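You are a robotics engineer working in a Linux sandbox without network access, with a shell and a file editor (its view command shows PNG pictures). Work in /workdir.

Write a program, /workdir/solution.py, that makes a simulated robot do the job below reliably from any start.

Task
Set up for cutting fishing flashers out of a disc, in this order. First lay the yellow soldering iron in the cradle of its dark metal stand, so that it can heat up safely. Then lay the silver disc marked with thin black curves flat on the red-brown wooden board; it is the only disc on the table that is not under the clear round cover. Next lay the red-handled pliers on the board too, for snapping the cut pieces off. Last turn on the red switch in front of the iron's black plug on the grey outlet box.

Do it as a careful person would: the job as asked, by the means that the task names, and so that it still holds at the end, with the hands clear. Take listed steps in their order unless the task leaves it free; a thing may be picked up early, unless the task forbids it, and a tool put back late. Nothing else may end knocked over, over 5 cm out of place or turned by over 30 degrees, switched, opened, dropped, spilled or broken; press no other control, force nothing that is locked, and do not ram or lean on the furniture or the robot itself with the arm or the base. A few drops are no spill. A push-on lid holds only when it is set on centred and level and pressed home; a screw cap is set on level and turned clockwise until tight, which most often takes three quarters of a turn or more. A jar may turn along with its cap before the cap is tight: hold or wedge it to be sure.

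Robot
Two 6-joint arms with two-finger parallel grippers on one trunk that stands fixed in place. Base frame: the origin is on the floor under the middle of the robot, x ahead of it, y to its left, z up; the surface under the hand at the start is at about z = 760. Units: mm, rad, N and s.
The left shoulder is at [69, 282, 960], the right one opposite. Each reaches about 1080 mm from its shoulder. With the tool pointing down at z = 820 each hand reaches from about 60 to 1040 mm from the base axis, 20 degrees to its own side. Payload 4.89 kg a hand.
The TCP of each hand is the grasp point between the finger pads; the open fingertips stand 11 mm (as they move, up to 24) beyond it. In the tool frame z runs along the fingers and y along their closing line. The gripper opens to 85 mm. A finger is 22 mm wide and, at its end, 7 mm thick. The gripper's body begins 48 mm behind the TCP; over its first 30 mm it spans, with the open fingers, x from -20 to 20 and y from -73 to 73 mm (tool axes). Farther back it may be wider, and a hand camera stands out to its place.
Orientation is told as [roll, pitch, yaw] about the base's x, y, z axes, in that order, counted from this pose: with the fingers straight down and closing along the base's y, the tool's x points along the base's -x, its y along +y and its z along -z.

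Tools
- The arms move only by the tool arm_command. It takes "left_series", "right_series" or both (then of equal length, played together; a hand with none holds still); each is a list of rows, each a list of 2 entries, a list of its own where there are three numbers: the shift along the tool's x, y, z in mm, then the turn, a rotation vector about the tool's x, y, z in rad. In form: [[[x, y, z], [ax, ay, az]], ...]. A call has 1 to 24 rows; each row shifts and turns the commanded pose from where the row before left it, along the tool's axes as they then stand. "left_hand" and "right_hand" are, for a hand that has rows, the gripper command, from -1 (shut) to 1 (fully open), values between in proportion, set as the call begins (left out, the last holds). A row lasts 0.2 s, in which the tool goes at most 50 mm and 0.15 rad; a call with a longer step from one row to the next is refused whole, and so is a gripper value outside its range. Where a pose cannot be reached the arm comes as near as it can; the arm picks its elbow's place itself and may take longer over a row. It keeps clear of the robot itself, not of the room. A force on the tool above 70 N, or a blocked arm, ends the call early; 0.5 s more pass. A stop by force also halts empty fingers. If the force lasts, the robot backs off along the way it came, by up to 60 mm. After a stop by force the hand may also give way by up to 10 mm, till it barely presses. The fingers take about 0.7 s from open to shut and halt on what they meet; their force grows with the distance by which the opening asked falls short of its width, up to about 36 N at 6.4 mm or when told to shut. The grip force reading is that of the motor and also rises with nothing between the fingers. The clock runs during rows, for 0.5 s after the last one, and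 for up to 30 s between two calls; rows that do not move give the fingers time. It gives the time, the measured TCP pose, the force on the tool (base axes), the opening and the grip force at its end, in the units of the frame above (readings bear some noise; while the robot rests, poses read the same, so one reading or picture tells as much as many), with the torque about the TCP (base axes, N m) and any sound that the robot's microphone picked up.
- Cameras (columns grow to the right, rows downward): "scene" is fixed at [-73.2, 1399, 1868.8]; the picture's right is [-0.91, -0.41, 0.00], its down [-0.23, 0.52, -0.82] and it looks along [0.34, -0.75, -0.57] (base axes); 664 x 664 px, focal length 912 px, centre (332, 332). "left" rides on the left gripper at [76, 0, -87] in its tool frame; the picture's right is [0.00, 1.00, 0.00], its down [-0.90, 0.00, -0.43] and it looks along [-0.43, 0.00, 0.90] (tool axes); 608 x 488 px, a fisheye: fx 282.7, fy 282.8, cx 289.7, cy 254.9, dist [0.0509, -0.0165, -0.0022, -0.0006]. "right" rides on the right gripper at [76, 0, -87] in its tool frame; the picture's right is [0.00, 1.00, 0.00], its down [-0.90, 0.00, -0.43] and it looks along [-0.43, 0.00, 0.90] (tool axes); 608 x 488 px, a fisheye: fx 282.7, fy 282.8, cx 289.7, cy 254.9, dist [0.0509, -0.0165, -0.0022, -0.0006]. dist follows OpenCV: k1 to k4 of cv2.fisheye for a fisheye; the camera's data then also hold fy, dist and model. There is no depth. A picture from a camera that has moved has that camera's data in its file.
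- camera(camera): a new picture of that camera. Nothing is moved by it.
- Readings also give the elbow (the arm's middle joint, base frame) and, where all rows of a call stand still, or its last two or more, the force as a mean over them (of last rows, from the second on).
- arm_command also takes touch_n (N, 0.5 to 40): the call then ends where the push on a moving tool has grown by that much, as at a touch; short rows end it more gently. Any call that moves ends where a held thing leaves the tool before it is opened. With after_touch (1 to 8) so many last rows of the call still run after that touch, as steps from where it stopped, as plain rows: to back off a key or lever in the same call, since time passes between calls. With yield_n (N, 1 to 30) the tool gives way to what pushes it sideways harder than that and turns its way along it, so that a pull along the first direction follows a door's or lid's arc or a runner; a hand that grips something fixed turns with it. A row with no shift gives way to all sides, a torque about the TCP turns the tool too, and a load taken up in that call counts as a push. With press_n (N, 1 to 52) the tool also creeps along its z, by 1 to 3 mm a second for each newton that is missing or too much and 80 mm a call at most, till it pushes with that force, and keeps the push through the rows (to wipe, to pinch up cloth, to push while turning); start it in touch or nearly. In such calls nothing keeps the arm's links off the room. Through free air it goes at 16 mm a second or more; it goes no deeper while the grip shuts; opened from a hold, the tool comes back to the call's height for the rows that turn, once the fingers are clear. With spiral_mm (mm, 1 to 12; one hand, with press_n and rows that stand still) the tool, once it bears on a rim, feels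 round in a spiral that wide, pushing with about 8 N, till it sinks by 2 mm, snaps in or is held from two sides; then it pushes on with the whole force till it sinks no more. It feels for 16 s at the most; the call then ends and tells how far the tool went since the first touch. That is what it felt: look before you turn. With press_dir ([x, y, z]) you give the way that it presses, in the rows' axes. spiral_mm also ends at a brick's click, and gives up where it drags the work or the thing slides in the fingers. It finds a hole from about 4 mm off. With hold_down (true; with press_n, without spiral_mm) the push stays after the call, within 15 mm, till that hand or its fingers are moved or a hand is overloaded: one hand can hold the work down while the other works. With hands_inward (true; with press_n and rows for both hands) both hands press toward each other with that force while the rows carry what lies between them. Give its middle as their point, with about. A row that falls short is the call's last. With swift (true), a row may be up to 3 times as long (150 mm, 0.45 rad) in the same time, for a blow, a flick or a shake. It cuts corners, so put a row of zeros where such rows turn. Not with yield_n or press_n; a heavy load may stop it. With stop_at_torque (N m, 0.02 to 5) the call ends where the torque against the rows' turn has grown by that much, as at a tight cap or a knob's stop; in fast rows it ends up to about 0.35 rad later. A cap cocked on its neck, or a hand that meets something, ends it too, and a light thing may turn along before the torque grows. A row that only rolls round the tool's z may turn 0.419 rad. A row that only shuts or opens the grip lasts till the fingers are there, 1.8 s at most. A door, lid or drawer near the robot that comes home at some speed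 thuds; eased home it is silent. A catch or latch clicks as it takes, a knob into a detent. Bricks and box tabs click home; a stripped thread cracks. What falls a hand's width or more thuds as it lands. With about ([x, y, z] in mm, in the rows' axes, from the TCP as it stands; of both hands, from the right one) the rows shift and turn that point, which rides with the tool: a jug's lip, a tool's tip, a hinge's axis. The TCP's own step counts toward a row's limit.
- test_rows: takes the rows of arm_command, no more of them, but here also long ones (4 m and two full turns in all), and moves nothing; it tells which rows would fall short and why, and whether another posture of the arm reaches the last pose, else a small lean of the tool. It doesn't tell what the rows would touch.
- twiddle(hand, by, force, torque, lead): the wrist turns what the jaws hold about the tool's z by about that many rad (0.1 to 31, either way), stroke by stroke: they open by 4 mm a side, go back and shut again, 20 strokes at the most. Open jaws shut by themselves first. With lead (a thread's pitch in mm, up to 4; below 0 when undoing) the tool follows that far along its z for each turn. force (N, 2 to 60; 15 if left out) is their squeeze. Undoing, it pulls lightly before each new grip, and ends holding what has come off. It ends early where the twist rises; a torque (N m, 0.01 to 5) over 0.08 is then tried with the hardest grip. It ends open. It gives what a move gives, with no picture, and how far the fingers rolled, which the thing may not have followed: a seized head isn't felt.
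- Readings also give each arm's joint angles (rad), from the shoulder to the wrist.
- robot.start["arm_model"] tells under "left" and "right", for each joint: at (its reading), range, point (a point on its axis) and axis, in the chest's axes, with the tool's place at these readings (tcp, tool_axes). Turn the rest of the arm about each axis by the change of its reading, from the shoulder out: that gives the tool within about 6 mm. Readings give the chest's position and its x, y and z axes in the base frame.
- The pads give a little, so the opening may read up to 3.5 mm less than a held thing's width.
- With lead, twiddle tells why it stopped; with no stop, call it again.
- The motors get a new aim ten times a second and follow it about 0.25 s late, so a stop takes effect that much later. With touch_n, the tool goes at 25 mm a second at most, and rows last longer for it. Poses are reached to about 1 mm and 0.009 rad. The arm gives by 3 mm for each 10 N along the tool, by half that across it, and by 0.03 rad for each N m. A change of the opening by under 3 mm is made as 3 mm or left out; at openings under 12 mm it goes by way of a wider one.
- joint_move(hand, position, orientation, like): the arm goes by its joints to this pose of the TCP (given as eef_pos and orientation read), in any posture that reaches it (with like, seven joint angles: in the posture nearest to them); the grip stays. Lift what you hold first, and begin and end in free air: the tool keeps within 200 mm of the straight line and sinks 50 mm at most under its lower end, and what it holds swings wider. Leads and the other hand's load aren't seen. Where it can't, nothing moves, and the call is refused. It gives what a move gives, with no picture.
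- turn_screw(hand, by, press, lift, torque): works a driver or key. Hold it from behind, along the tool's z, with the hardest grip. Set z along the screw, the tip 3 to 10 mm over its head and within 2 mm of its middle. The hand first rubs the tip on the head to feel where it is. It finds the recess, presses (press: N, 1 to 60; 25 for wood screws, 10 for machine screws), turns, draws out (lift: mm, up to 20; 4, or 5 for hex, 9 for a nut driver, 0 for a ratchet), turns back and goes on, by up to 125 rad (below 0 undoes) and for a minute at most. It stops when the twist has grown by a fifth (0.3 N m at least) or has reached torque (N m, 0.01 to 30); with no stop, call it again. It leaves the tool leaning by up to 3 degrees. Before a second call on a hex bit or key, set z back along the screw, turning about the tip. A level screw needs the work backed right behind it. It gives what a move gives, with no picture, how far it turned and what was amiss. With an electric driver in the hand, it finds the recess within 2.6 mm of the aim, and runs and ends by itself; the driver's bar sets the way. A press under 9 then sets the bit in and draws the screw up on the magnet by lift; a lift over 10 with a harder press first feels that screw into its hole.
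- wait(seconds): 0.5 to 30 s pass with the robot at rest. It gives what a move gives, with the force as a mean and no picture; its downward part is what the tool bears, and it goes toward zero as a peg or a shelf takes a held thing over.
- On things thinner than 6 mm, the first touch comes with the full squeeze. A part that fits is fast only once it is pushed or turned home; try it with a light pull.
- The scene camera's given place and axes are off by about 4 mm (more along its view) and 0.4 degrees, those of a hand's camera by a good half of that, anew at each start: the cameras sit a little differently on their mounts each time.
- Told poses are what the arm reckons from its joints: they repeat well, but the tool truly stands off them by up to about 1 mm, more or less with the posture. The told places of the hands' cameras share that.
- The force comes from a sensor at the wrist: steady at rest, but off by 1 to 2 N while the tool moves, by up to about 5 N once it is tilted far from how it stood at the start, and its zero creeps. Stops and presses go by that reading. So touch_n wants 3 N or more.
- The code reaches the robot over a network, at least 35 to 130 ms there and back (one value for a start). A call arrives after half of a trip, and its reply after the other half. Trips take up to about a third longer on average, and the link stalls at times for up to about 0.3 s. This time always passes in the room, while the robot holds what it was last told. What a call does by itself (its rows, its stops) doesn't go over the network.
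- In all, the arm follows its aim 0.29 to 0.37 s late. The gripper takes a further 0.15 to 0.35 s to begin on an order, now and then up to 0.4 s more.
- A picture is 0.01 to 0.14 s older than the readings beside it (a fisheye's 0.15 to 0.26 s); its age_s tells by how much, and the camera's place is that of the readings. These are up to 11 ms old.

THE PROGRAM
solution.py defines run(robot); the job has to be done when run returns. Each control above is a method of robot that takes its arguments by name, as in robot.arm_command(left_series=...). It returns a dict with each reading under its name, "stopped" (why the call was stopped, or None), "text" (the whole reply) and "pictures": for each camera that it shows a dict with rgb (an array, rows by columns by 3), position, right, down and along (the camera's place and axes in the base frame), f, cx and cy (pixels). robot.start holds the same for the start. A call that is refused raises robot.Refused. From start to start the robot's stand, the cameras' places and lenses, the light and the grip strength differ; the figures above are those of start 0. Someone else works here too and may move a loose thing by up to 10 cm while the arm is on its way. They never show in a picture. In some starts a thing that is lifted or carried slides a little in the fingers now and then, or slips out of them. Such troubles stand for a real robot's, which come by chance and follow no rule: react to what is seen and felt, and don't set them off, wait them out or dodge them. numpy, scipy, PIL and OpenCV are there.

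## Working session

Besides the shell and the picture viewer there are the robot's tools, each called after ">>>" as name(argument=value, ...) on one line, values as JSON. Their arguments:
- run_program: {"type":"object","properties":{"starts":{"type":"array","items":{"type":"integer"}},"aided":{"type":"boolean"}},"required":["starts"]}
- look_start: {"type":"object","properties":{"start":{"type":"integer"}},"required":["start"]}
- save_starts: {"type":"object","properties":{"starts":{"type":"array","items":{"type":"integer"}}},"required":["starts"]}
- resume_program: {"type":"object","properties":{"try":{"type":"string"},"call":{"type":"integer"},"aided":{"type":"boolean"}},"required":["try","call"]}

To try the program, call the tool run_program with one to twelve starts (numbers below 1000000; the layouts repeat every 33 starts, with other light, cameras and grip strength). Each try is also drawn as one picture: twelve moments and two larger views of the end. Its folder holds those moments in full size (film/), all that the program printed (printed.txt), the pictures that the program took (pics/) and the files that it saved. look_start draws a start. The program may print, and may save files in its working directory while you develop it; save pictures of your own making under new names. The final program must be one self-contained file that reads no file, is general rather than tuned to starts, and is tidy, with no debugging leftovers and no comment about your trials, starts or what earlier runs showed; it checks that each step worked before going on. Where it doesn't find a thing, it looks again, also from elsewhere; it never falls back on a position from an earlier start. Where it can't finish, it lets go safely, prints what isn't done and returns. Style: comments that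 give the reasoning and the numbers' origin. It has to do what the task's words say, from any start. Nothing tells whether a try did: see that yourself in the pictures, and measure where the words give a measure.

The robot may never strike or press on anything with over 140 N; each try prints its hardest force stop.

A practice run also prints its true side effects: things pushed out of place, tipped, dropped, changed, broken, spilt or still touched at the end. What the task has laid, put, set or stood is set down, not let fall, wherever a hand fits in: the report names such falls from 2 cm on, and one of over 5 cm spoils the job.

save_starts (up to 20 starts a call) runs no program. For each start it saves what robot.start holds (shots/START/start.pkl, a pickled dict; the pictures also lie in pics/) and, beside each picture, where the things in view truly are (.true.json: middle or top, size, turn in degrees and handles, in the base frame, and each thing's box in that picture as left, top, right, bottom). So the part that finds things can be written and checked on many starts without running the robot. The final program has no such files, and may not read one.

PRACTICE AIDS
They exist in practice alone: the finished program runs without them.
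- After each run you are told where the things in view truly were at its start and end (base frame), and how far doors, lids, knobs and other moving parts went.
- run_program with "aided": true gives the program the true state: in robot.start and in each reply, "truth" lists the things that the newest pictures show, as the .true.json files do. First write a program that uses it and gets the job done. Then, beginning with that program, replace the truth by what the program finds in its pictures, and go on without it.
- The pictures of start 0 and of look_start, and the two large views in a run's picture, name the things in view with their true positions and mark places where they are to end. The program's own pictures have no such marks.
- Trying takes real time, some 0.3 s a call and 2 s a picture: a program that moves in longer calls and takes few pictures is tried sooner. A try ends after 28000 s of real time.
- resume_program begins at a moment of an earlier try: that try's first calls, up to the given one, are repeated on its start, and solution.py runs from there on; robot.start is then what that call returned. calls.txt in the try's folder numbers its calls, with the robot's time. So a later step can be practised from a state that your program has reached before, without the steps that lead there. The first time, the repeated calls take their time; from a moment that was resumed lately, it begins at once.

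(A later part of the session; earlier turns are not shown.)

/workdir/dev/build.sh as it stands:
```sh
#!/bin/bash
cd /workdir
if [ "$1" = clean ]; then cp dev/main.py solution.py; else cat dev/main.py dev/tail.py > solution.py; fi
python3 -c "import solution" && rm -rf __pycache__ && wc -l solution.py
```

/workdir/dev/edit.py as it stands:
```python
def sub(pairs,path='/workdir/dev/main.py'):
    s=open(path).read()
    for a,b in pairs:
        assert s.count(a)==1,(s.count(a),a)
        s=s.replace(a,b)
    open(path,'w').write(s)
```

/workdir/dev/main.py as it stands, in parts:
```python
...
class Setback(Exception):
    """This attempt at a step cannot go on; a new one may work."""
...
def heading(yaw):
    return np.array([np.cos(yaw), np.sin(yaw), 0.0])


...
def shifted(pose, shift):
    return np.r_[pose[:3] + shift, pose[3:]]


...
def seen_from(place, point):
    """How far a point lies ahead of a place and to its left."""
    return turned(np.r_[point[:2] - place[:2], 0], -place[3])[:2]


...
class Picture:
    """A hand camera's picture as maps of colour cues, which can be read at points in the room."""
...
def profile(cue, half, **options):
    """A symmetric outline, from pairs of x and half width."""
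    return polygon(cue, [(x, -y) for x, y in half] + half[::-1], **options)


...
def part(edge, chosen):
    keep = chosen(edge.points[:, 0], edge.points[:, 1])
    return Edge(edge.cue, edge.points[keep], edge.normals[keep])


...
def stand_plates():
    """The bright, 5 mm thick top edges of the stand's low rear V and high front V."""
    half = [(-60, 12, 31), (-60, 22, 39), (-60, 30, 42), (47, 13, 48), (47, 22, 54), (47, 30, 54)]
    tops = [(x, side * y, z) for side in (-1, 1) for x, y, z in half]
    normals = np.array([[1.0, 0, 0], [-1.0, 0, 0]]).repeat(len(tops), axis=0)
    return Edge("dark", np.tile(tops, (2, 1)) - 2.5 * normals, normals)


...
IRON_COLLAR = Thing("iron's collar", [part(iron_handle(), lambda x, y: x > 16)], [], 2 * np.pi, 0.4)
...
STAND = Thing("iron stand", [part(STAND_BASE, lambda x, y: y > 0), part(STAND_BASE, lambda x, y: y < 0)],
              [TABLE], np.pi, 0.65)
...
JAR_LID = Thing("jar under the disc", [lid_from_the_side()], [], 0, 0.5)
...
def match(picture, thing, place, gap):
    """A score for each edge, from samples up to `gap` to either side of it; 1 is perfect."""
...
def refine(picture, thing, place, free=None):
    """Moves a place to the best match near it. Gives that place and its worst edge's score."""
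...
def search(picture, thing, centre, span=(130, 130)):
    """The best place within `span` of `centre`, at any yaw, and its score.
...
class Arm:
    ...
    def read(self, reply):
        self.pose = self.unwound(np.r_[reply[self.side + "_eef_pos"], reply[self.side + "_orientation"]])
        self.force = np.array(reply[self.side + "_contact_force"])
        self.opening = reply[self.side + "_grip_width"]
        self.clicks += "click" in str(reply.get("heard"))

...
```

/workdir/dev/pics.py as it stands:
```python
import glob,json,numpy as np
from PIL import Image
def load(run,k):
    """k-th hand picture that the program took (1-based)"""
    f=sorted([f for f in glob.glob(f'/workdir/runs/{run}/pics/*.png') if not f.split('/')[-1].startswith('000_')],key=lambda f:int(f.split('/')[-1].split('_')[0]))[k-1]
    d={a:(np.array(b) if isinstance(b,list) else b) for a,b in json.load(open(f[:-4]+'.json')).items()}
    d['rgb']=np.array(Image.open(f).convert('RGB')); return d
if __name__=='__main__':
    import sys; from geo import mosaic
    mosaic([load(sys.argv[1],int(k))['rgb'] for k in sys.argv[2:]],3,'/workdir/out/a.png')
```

```bash
cd /workdir && python3 dev/pics.py 018_start71 11 12 14 && sed -n 58,68p runs/018_start71/log.txt; grep -h -E "marked disc 130|jar under" runs/01[568]_*/log.txt | awk '{print}' | head -0
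python3 - <<'EOF'
import glob,re
for d in sorted(glob.glob('/workdir/runs/01[568]_*')):
    L=open(d+'/log.txt').read().split('\n')
    z=[re.search(r'\[([\d. -]+)deg',l)[1].split()[2] for l in L if 'search marked disc 130' in l][:1]
    lid=[re.search(r'-> \[([\d. -]+)deg',l)[1].split()[2] for l in L if 'jar under' in l][:2]
    print(d[-7:],z,lid,end=' | ')
EOF
```

```text
  62.9 L move [ 464.1  370.9 1015.6] [0. 0. 0.] {'opening': 85.0} err [-0.1 -0.2  0.2] F [ 0.2  0.6 -0.3] w 85.3 el 2.09  
  62.9 L PICTURE 11 w 85.3
  62.9   search marked disc 130 [407.4 369.1 856.0 0.0deg] s=0.93
  65.4 L move [ 467.4  473.1 1006. ] [  0.   0. -30.] {'opening': 36} err [0.9 0.1 0.2] F [0.  0.5 0.6] w 35.9 el 2.10  
  68.8 L move [467.4 473.1 956. ] [-90.   0. -30.] {} err [-0.2  0.5 -0.2] F [-2.6  0.  -2.2] w 35.9 el 1.55  
  70.8 L move [467.4 473.1 859. ] [-90.   0. -30.] {'step': 20, 'touch': None} err [-0.5 -0.7 -0.3] F [-2.7  0.5 -2.1] w 35.9 el 1.59  
  70.8 L PICTURE 12 w 35.9
  70.8   refine jar under the disc [407.4 369.1 855.0 -99.8deg] -> [405.7 364.1 871.7 -99.8deg] s=0.00
  73.0 L move [496.9 524.4 858.7] [-90.   0. -30.] {'step': 15} err [-0.6  0.1  0. ] F [-2.9  0.3 -1.3] w 35.9 el 1.40  
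  74.6 L move [496.3 524.5 920. ] [-89.9   0.  -30. ] {'step': 25} err [ 0.2 -0.3 -0.4] F [-2.5  0.5 -3. ] w 35.9 el 1.39  
  78.7 L move [ 739.8  435.6 1105. ] [0. 0. 0.] {'opening': 85.0} err [0.7 0.4 0.6] F [-0.7  0.9  0.2] w 85.3 el 1.14  
start40 ['851.9'] ['843.8', '844.0'] | start41 ['850.6'] ['843.5', '844.1'] | start42 ['853.7'] ['842.5', '844.5'] | start43 ['851.7'] ['844.6', '845.0'] | start44 ['850.8'] ['844.5', '843.8'] | start45 ['849.1'] ['846.6', '846.0'] | start46 ['846.4'] ['842.6', '843.6'] | start47 ['850.8'] ['842.2', '843.9'] | start48 ['852.1'] ['842.3', '842.6'] | start49 ['848.3'] ['844.6', '843.7'] | start50 ['843.7'] ['845.2', '843.5'] | start51 ['848.1'] ['847.6', '847.3'] | start52 ['846.5'] ['850.1', '847.8'] | start53 ['845.3'] ['843.2', '843.3'] | start54 ['850.5'] ['843.4', '845.1'] | start55 ['848.5'] ['845.8', '844.5'] | start56 ['851.8'] ['844.9', '844.3'] | start57 ['846.2'] ['846.1', '845.4'] | start58 ['847.9'] ['845.4', '843.6'] | start59 ['850.5'] ['842.9', '844.9'] | start60 ['853.4'] ['846.0', '845.2'] | start61 ['849.2'] ['846.0', '845.6'] | start62 ['846.5'] ['843.8', '843.2'] | start63 ['849.5'] ['840.4', '840.7'] | start64 ['851.5'] ['844.6', '843.8'] | start65 ['849.7'] ['841.6', '841.0'] | start66 ['847.6'] ['846.7', '846.7'] | start67 ['849.7'] ['845.0', '844.7'] | start68 ['848.8'] ['844.0', '844.7'] | start69 ['850.6'] ['845.8', '845.7'] | start70 ['851.5'] ['841.7', '843.8'] | start71 ['856.0'] ['871.7', '871.6'] | 
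```

View /workdir/out/a.png

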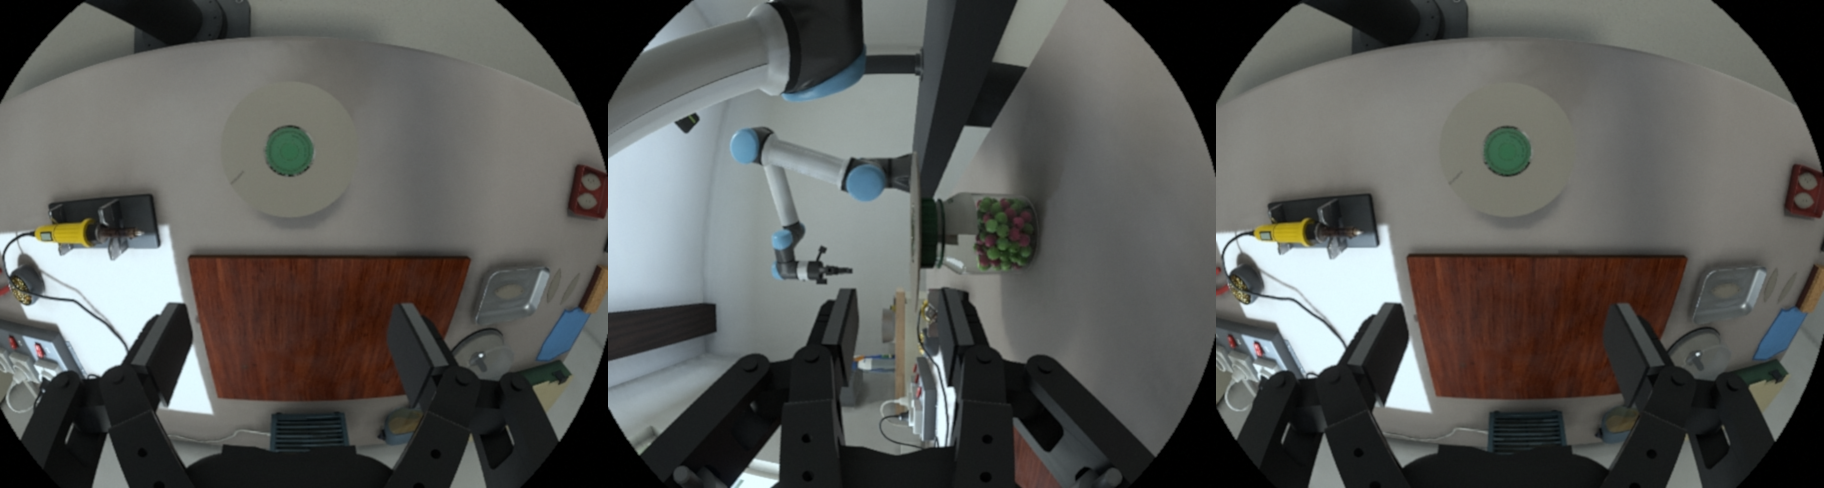

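```bash
cd /workdir && cat > dev/margins.py <<'EOF'
import glob,re,sys,numpy as np
np.set_printoptions(suppress=True,precision=1,linewidth=200)
P=r'\[(-?[\d.]+) (-?[\d.]+) (-?[\d.]+) (-?[\d.]+)deg'
lid=[];st=[];col=[];ins=[];stl=[]
for d in sorted(glob.glob('/workdir/runs/'+sys.argv[1]+'_*')):
    L=open(d+'/log.txt').read().split('\n')
    for i,l in enumerate(L):
        m=[np.array(x,float) for x in re.findall(P,l)]
        s=re.search(r's=(-?[\d.]+)',l); s=float(s[1]) if s else None
        if 'refine jar' in l and s>0.5:
            a=np.radians(m[1][3]); v=m[0][:2]-m[1][:2]; lid.append([v@[np.cos(a),np.sin(a)],v@[-np.sin(a),np.cos(a)],s*10])
        if 'refine iron stand' in l and 'collar' in L[i+1]+L[i+2]:
            st.append([*(m[1]-m[0])[:2],np.linalg.norm((m[1]-m[0])[:2]),s*10])
            c=[(float(re.search(r's=(-?[\d.]+)',k)[1]),k) for k in L[i+1:i+6] if 'collar' in k]
            col.append(max(c)[0]*10)
        if 'refine iron stand' in l and 'search soldering iron' in L[i+1]:
            n=np.array(re.findall(P,L[i+1])[0],float); ins.append([*(n-m[1])[:2],(n[3]-m[1][3]+90)%180-90,s*10,float(re.search(r's=(-?[\d.]+)',L[i+1])[1])*10])
def show(n,a):
    a=np.array(a); print(n,len(a),'mean',a.mean(0),'sd',a.std(0),'min',a.min(0),'max',a.max(0))
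show('lid along,aside,s',lid);show('stand dx dy d s',st);show('collar',col);show('in stand dx dy dyaw s_stand s_iron',ins)
EOF
python3 dev/margins.py '01[568]'
```

```text
lid along,aside,s 62 mean [0.1 0.3 8.8] sd [5.6 1.3 0.3] min [-17.   -2.3   8. ] max [8.6 3.1 9.3]
stand dx dy d s 32 mean [0.6 3.5 4.9 6.7] sd [2.3 3.2 2.2 0.5] min [-4.  -3.3  0.9  5.5] max [6.5 8.4 8.5 7.6]
collar 32 mean 8.815625 sd 0.22515185847556302 min 7.800000000000001 max 9.1
in stand dx dy dyaw s_stand s_iron 63 mean [ -0.2 -16.1  -0.1   8.9   9.1] sd [0.2 2.7 0.3 0.3 0.1] min [ -0.9 -23.6  -0.8   8.5   8.8] max [  0.4 -10.7   0.6   9.4   9.4]
```

```bash
cd /workdir && python3 - <<'EOF'
import glob,re,numpy as np
P=r'\[(-?[\d.]+) (-?[\d.]+) (-?[\d.]+) (-?[\d.]+)deg'
for d in sorted(glob.glob('/workdir/runs/01[568]_*')):
    o=[]
    for l in open(d+'/log.txt'):
        if 'refine jar' in l:
            m=[np.array(x,float) for x in re.findall(P,l)]
            a=np.radians(m[1][3]); v=m[0][:2]-m[1][:2]; o.append('%.0f'%(v@[np.cos(a),np.sin(a)]))
    print(d[-2:],o[:2],end=' ')
EOF
python3 dev/pics.py 018_start63 12 13; grep -E "jar|PICTURE 1[0-4]" runs/018_start63/log.txt
```

```text
40 ['-6', '4'] 41 ['4', '4'] 42 ['-10', '3'] 43 ['1', '8'] 44 ['3', '0'] 45 ['2', '5'] 46 ['-8', '1'] 47 ['-17', '3'] 48 ['-1', '5'] 49 ['2', '-1'] 50 ['-4', '-2'] 51 ['2', '2'] 52 ['4', '3'] 53 ['-10', '-7'] 54 ['-8', '5'] 55 ['9', '1'] 56 ['2', '3'] 57 ['0', '0'] 58 ['4', '-1'] 59 ['-12', '8'] 60 ['5', '-1'] 61 ['1', '2'] 62 ['3', '-3'] 63 ['-6', '2'] 64 ['4', '5'] 65 ['-10', '-8'] 66 ['-3', '1'] 67 ['4', '5'] 68 ['0', '1'] 69 ['5', '8'] 70 ['-14', '5'] 71 ['-5', '2']   52.7 L PICTURE 10 w 85.2
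  56.3 L PICTURE 11 w 85.2
  60.7 L PICTURE 12 w 85.2
  68.2 L PICTURE 13 w 36.0
  68.2   refine jar under the disc [455.9 271.9 848.5 -99.8deg] -> [455.3 266.2 840.4 -99.8deg] s=0.86
  71.5 L PICTURE 14 w 36.0
  71.5   refine jar under the disc [455.9 271.9 844.5 -92.9deg] -> [457.8 273.6 840.7 -92.9deg] s=0.91
```

```bash
cd /workdir && python3 - <<'EOF'
import sys; sys.path.insert(0,'dev')
from edit import sub
sub([
('''def search(picture, thing, centre, span=(130, 130)):
''','''def refine_best(picture, thing, places, free=None):
    """The best of the fits from several places, since one fit reaches only about 3 cells far."""
    return max((refine(picture, thing, place, free) for place in places), key=lambda fit: fit[1])


def search(picture, thing, centre, span=(130, 130)):
'''),
('''    best = sorted(found, key=lambda fit: -fit[1])[:4]
    return max((refine(picture, thing, place) for place, _ in best), key=lambda fit: fit[1])
''','''    found.sort(key=lambda fit: -fit[1])
    return refine_best(picture, thing, [place for place, _ in found[:4]])
'''),
('''        now, score = refine(picture, STAND, stand, free=[0, 1])
        if score < 0.35 or np.linalg.norm(now - stand) > 15:  # iron and fingers hide much of it
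''','''        near = [shifted(stand, [x, y, 0]) for x, y in product((-6, 6), repeat=2)]
        now, score = refine_best(picture, STAND, near, free=[0, 1])
        if score < 0.35 or np.linalg.norm(now - stand) > 18:  # iron and fingers hide much of it
'''),
('''        fits = [refine(picture, IRON_COLLAR, shifted(hand, ahead * heading(hand[3])), free=[0, 1])
                for ahead in range(-6, 23, 7)]
        iron, score = max(fits, key=lambda fit: fit[1])
''','''        near = [shifted(hand, ahead * heading(hand[3])) for ahead in range(-6, 23, 7)]
        iron, score = refine_best(picture, IRON_COLLAR, near, free=[0, 1])
'''),
('''            lid, score = refine(picture, JAR_LID, np.r_[disc[:2], disc[2] - 1, np.arctan2(*toward[::-1]), 0])
            # Its distance follows only from its apparent size, and so is less sure than its bearing.
            if score < JAR_LID.enough or np.any(np.abs(seen_from(lid, disc)) > (20, 10)):
                raise Setback("the disc has been moved")
            if gap > 2:
                disc[2] = (disc[2] + lid[2] + 1) / 2  # the two views err independently
''','''            near = [np.r_[disc[:2], disc[2] + above, np.arctan2(*toward[::-1]), 0] for above in range(-18, 19, 6)]
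            lid, score = refine_best(picture, JAR_LID, near)
            # A distance follows only from an apparent size, and so is less sure than a bearing. That
            # goes for the lid's distance here, and for the disc's height as seen from above.
            if score < JAR_LID.enough or np.any(np.abs(seen_from(lid, disc)) > (30, 15)):
                raise Setback("the jar is not where the disc was seen")
            if gap > 2:
                disc[2] += 0.7 * (lid[2] + 1 - disc[2])
'''),
])
EOF
dev/build.sh && awk 'length>120{print FILENAME": "FNR}' dev/main.py
cat > dev/t_lid.py <<'EOF'
import sys,glob,re,numpy as np
sys.path.insert(0,'/workdir/dev')
import main as M, pics
P=r'\[(-?[\d.]+) (-?[\d.]+) (-?[\d.]+) (-?[\d.]+)deg'
res=[];sres=[]
for d in sorted(glob.glob('/workdir/runs/01[568]_*')):
    L=open(d+'/log.txt').read().split('\n'); run=d.split('/')[-1]; n=0
    for i,l in enumerate(L):
        if 'refine jar' in l and n<2:
            n+=1; k=re.search(r'PICTURE (\d+) w ([\d.]+)',L[i-1]); pic=M.Picture(pics.load(run,int(k[1])),float(k[2]))
            p=np.array(re.findall(P,l)[0],float); p[3]=np.radians(p[3])
            lid,s=M.refine_best(pic,M.JAR_LID,[np.r_[p[:2],p[2]+1+a,p[3],0] for a in range(-18,19,6)])
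            res.append([*M.seen_from(lid,p),lid[2],s*10])
        if 'refine iron stand' in l and 'collar' in L[i+1]:
            k=re.search(r'PICTURE (\d+) w ([\d.]+)',L[i-1]); pic=M.Picture(pics.load(run,int(k[1])),float(k[2]))
            p=np.r_[np.array(re.findall(P,l)[0],float),0]; p[3]=np.radians(p[3])
            now,s=M.refine_best(pic,M.STAND,[M.shifted(p,[x,y,0]) for x in(-6,6) for y in (-6,6)],free=[0,1])
            sres.append([*(now-p)[:2],np.linalg.norm(now-p),s*10])
np.set_printoptions(suppress=True,precision=1)
for a in map(np.array,(res,sres)): print(len(a),a.mean(0),a.std(0),a.min(0),a.max(0))
EOF
python3 dev/t_lid.py
```

```text
908 solution.py
64 [  0.7   0.2 844.3   8.8] [5.4 1.4 1.8 0.3] [-16.7  -2.3 840.    8.1] [  8.9   3.2 850.    9.4]
32 [0.6 3.2 5.6 6.7] [2.2 5.7 4.  0.4] [ -4.1 -21.8   0.8   5.8] [ 6.2 13.5 22.   7.6]
```

```bash
cd /workdir && cat > dev/t_st.py <<'EOF'
import sys,glob,re,numpy as np
sys.path.insert(0,'/workdir/dev')
import main as M, pics
P=r'\[(-?[\d.]+) (-?[\d.]+) (-?[\d.]+) (-?[\d.]+)deg'
np.set_printoptions(suppress=True,precision=2,linewidth=200)
rows=[];lat=[]
for d in sorted(glob.glob('/workdir/runs/01[568]_*')):
    L=open(d+'/log.txt').read().split('\n'); run=d.split('/')[-1]; n=0
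    for i,l in enumerate(L):
        if 'refine iron stand' in l and 'collar' in L[i+1]:
            k=re.search(r'PICTURE (\d+) w ([\d.]+)',L[i-1]); pic=M.Picture(pics.load(run,int(k[1])),float(k[2]))
            p=np.r_[np.array(re.findall(P,l)[1],float),0]; p[3]=np.radians(p[3])
            rows.append([M.match(pic,M.STAND,M.shifted(p,[0,y,0]),8.7).min() for y in (-80,-50,-30,-20,-10,0,10,20,30,50,80)])
            lat.append([M.match(pic,M.STAND,M.shifted(p,[y,0,0]),8.7).min() for y in (-30,-20,-10,-5,0,5,10,20,30)])
for a in map(np.array,(rows,lat)): print(a.mean(0),a.min(0),a.max(0),sep='\n'); print()
EOF
python3 dev/t_st.py; python3 dev/pics.py 018_start71 8; 
```

```text
[0.35 0.53 0.61 0.56 0.53 0.66 0.55 0.57 0.66 0.69 0.41]
[0.16 0.35 0.37 0.41 0.37 0.55 0.45 0.41 0.51 0.57 0.23]
[0.53 0.72 0.72 0.7  0.69 0.76 0.63 0.69 0.77 0.76 0.55]

[ 0.07  0.2   0.34  0.49  0.66  0.46  0.19  0.14 -0.  ]
[ 0.03  0.14  0.17  0.35  0.55  0.24  0.04 -0.07 -0.18]
[0.09 0.27 0.46 0.66 0.76 0.61 0.33 0.22 0.13]
```

View /workdir/out/a.png

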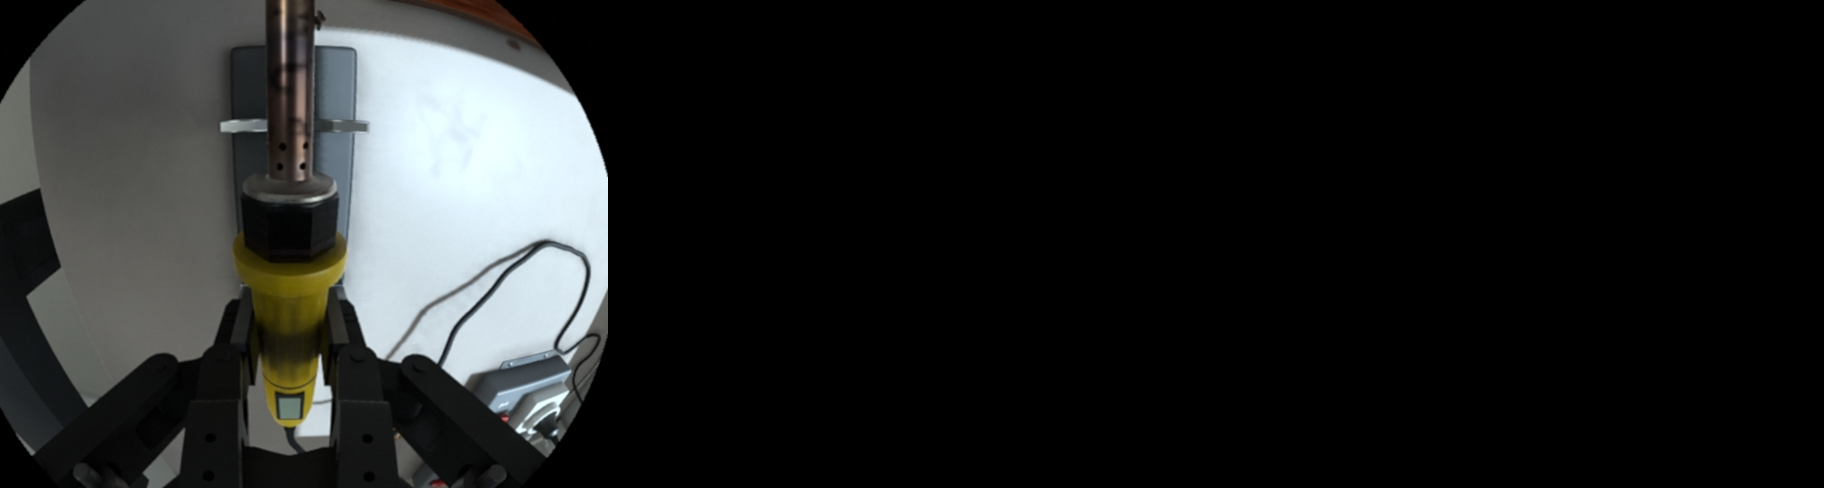

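```bash
cd /workdir && cat > dev/t_st.py <<'EOF'
import sys,glob,re,numpy as np
sys.path.insert(0,'/workdir/dev')
import main as M, pics
P=r'\[(-?[\d.]+) (-?[\d.]+) (-?[\d.]+) (-?[\d.]+)deg'
np.set_printoptions(suppress=True,precision=2,linewidth=200)
B=M.profile("dark", [(-95, 37.5), (95, 37.5)], z=6, spacing=6)
T=M.STAND._replace(edges=[M.part(B, lambda x, y: (x > 70) & (abs(y) > 17))])
rows=[];fit=[]
for d in sorted(glob.glob('/workdir/runs/01[568]_*')):
    L=open(d+'/log.txt').read().split('\n'); run=d.split('/')[-1]; n=0
    for i,l in enumerate(L):
        if 'refine iron stand' in l and 'collar' in L[i+1]:
            k=re.search(r'PICTURE (\d+) w ([\d.]+)',L[i-1]); pic=M.Picture(pics.load(run,int(k[1])),float(k[2]))
            p=np.r_[np.array(re.findall(P,l)[0],float),0]; p[3]=np.radians(p[3])
            now,s=M.refine_best(pic,T,[M.shifted(p,[x,y,0]) for x in(-6,6) for y in (-6,6)],free=[0,1])
            fit.append([*(now-p)[:2],np.linalg.norm(now-p),s])
            r=[]
            for sh in ((0,-50),(0,-30),(0,30),(0,50),(25,0),(-25,0),(40,40)):
                q=M.shifted(p,[*sh,0]); n2,s2=M.refine_best(pic,T,[M.shifted(q,[x,y,0]) for x in(-6,6) for y in (-6,6)],free=[0,1])
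                r.append(s2 if np.linalg.norm(n2-q)<18 else 0)
            rows.append(r)
for a in map(np.array,(fit,rows)): print(a.mean(0),a.std(0),a.min(0),a.max(0),sep='\n'); print()
EOF
python3 dev/t_st.py
```

```text
[0.58 2.27 4.15 0.98]
[2.11 3.36 2.   0.03]
[-3.68 -4.77  0.78  0.91]
[6.38 7.61 8.45 1.  ]

[0.65 0.27 0.02 0.   0.19 0.16 0.17]
[0.12 0.29 0.07 0.03 0.18 0.21 0.12]
[ 0.    0.    0.    0.    0.    0.   -0.01]
[0.74 0.63 0.35 0.15 0.43 0.53 0.35]
```

```bash
cd /workdir && python3 - <<'EOF'
import sys; sys.path.insert(0,'dev')
from edit import sub
sub([
('''STAND_PLATES = STAND._replace(edges=[stand_plates()])
''','''STAND_PLATES = STAND._replace(edges=[stand_plates()])
# The front corners are what an iron held over the stand leaves in sight.
STAND_CORNERS = STAND._replace(edges=[part(profile("dark", [(-95, 37.5), (95, 37.5)], z=6, spacing=6),
                                           lambda x, y: (x > 70) & (abs(y) > 17))], enough=0.7)
'''),
('''        now, score = refine_best(picture, STAND, near, free=[0, 1])
        if score < 0.35 or np.linalg.norm(now - stand) > 18:  # iron and fingers hide much of it
''','''        now, score = refine_best(picture, STAND_CORNERS, near, free=[0, 1])
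        if score < STAND_CORNERS.enough or np.linalg.norm(now - stand) > 18:  # two views differ by up to half that
'''),
])
EOF
dev/build.sh && awk 'length>120{print FILENAME": "FNR}' dev/main.py
```

```text
911 solution.py
```

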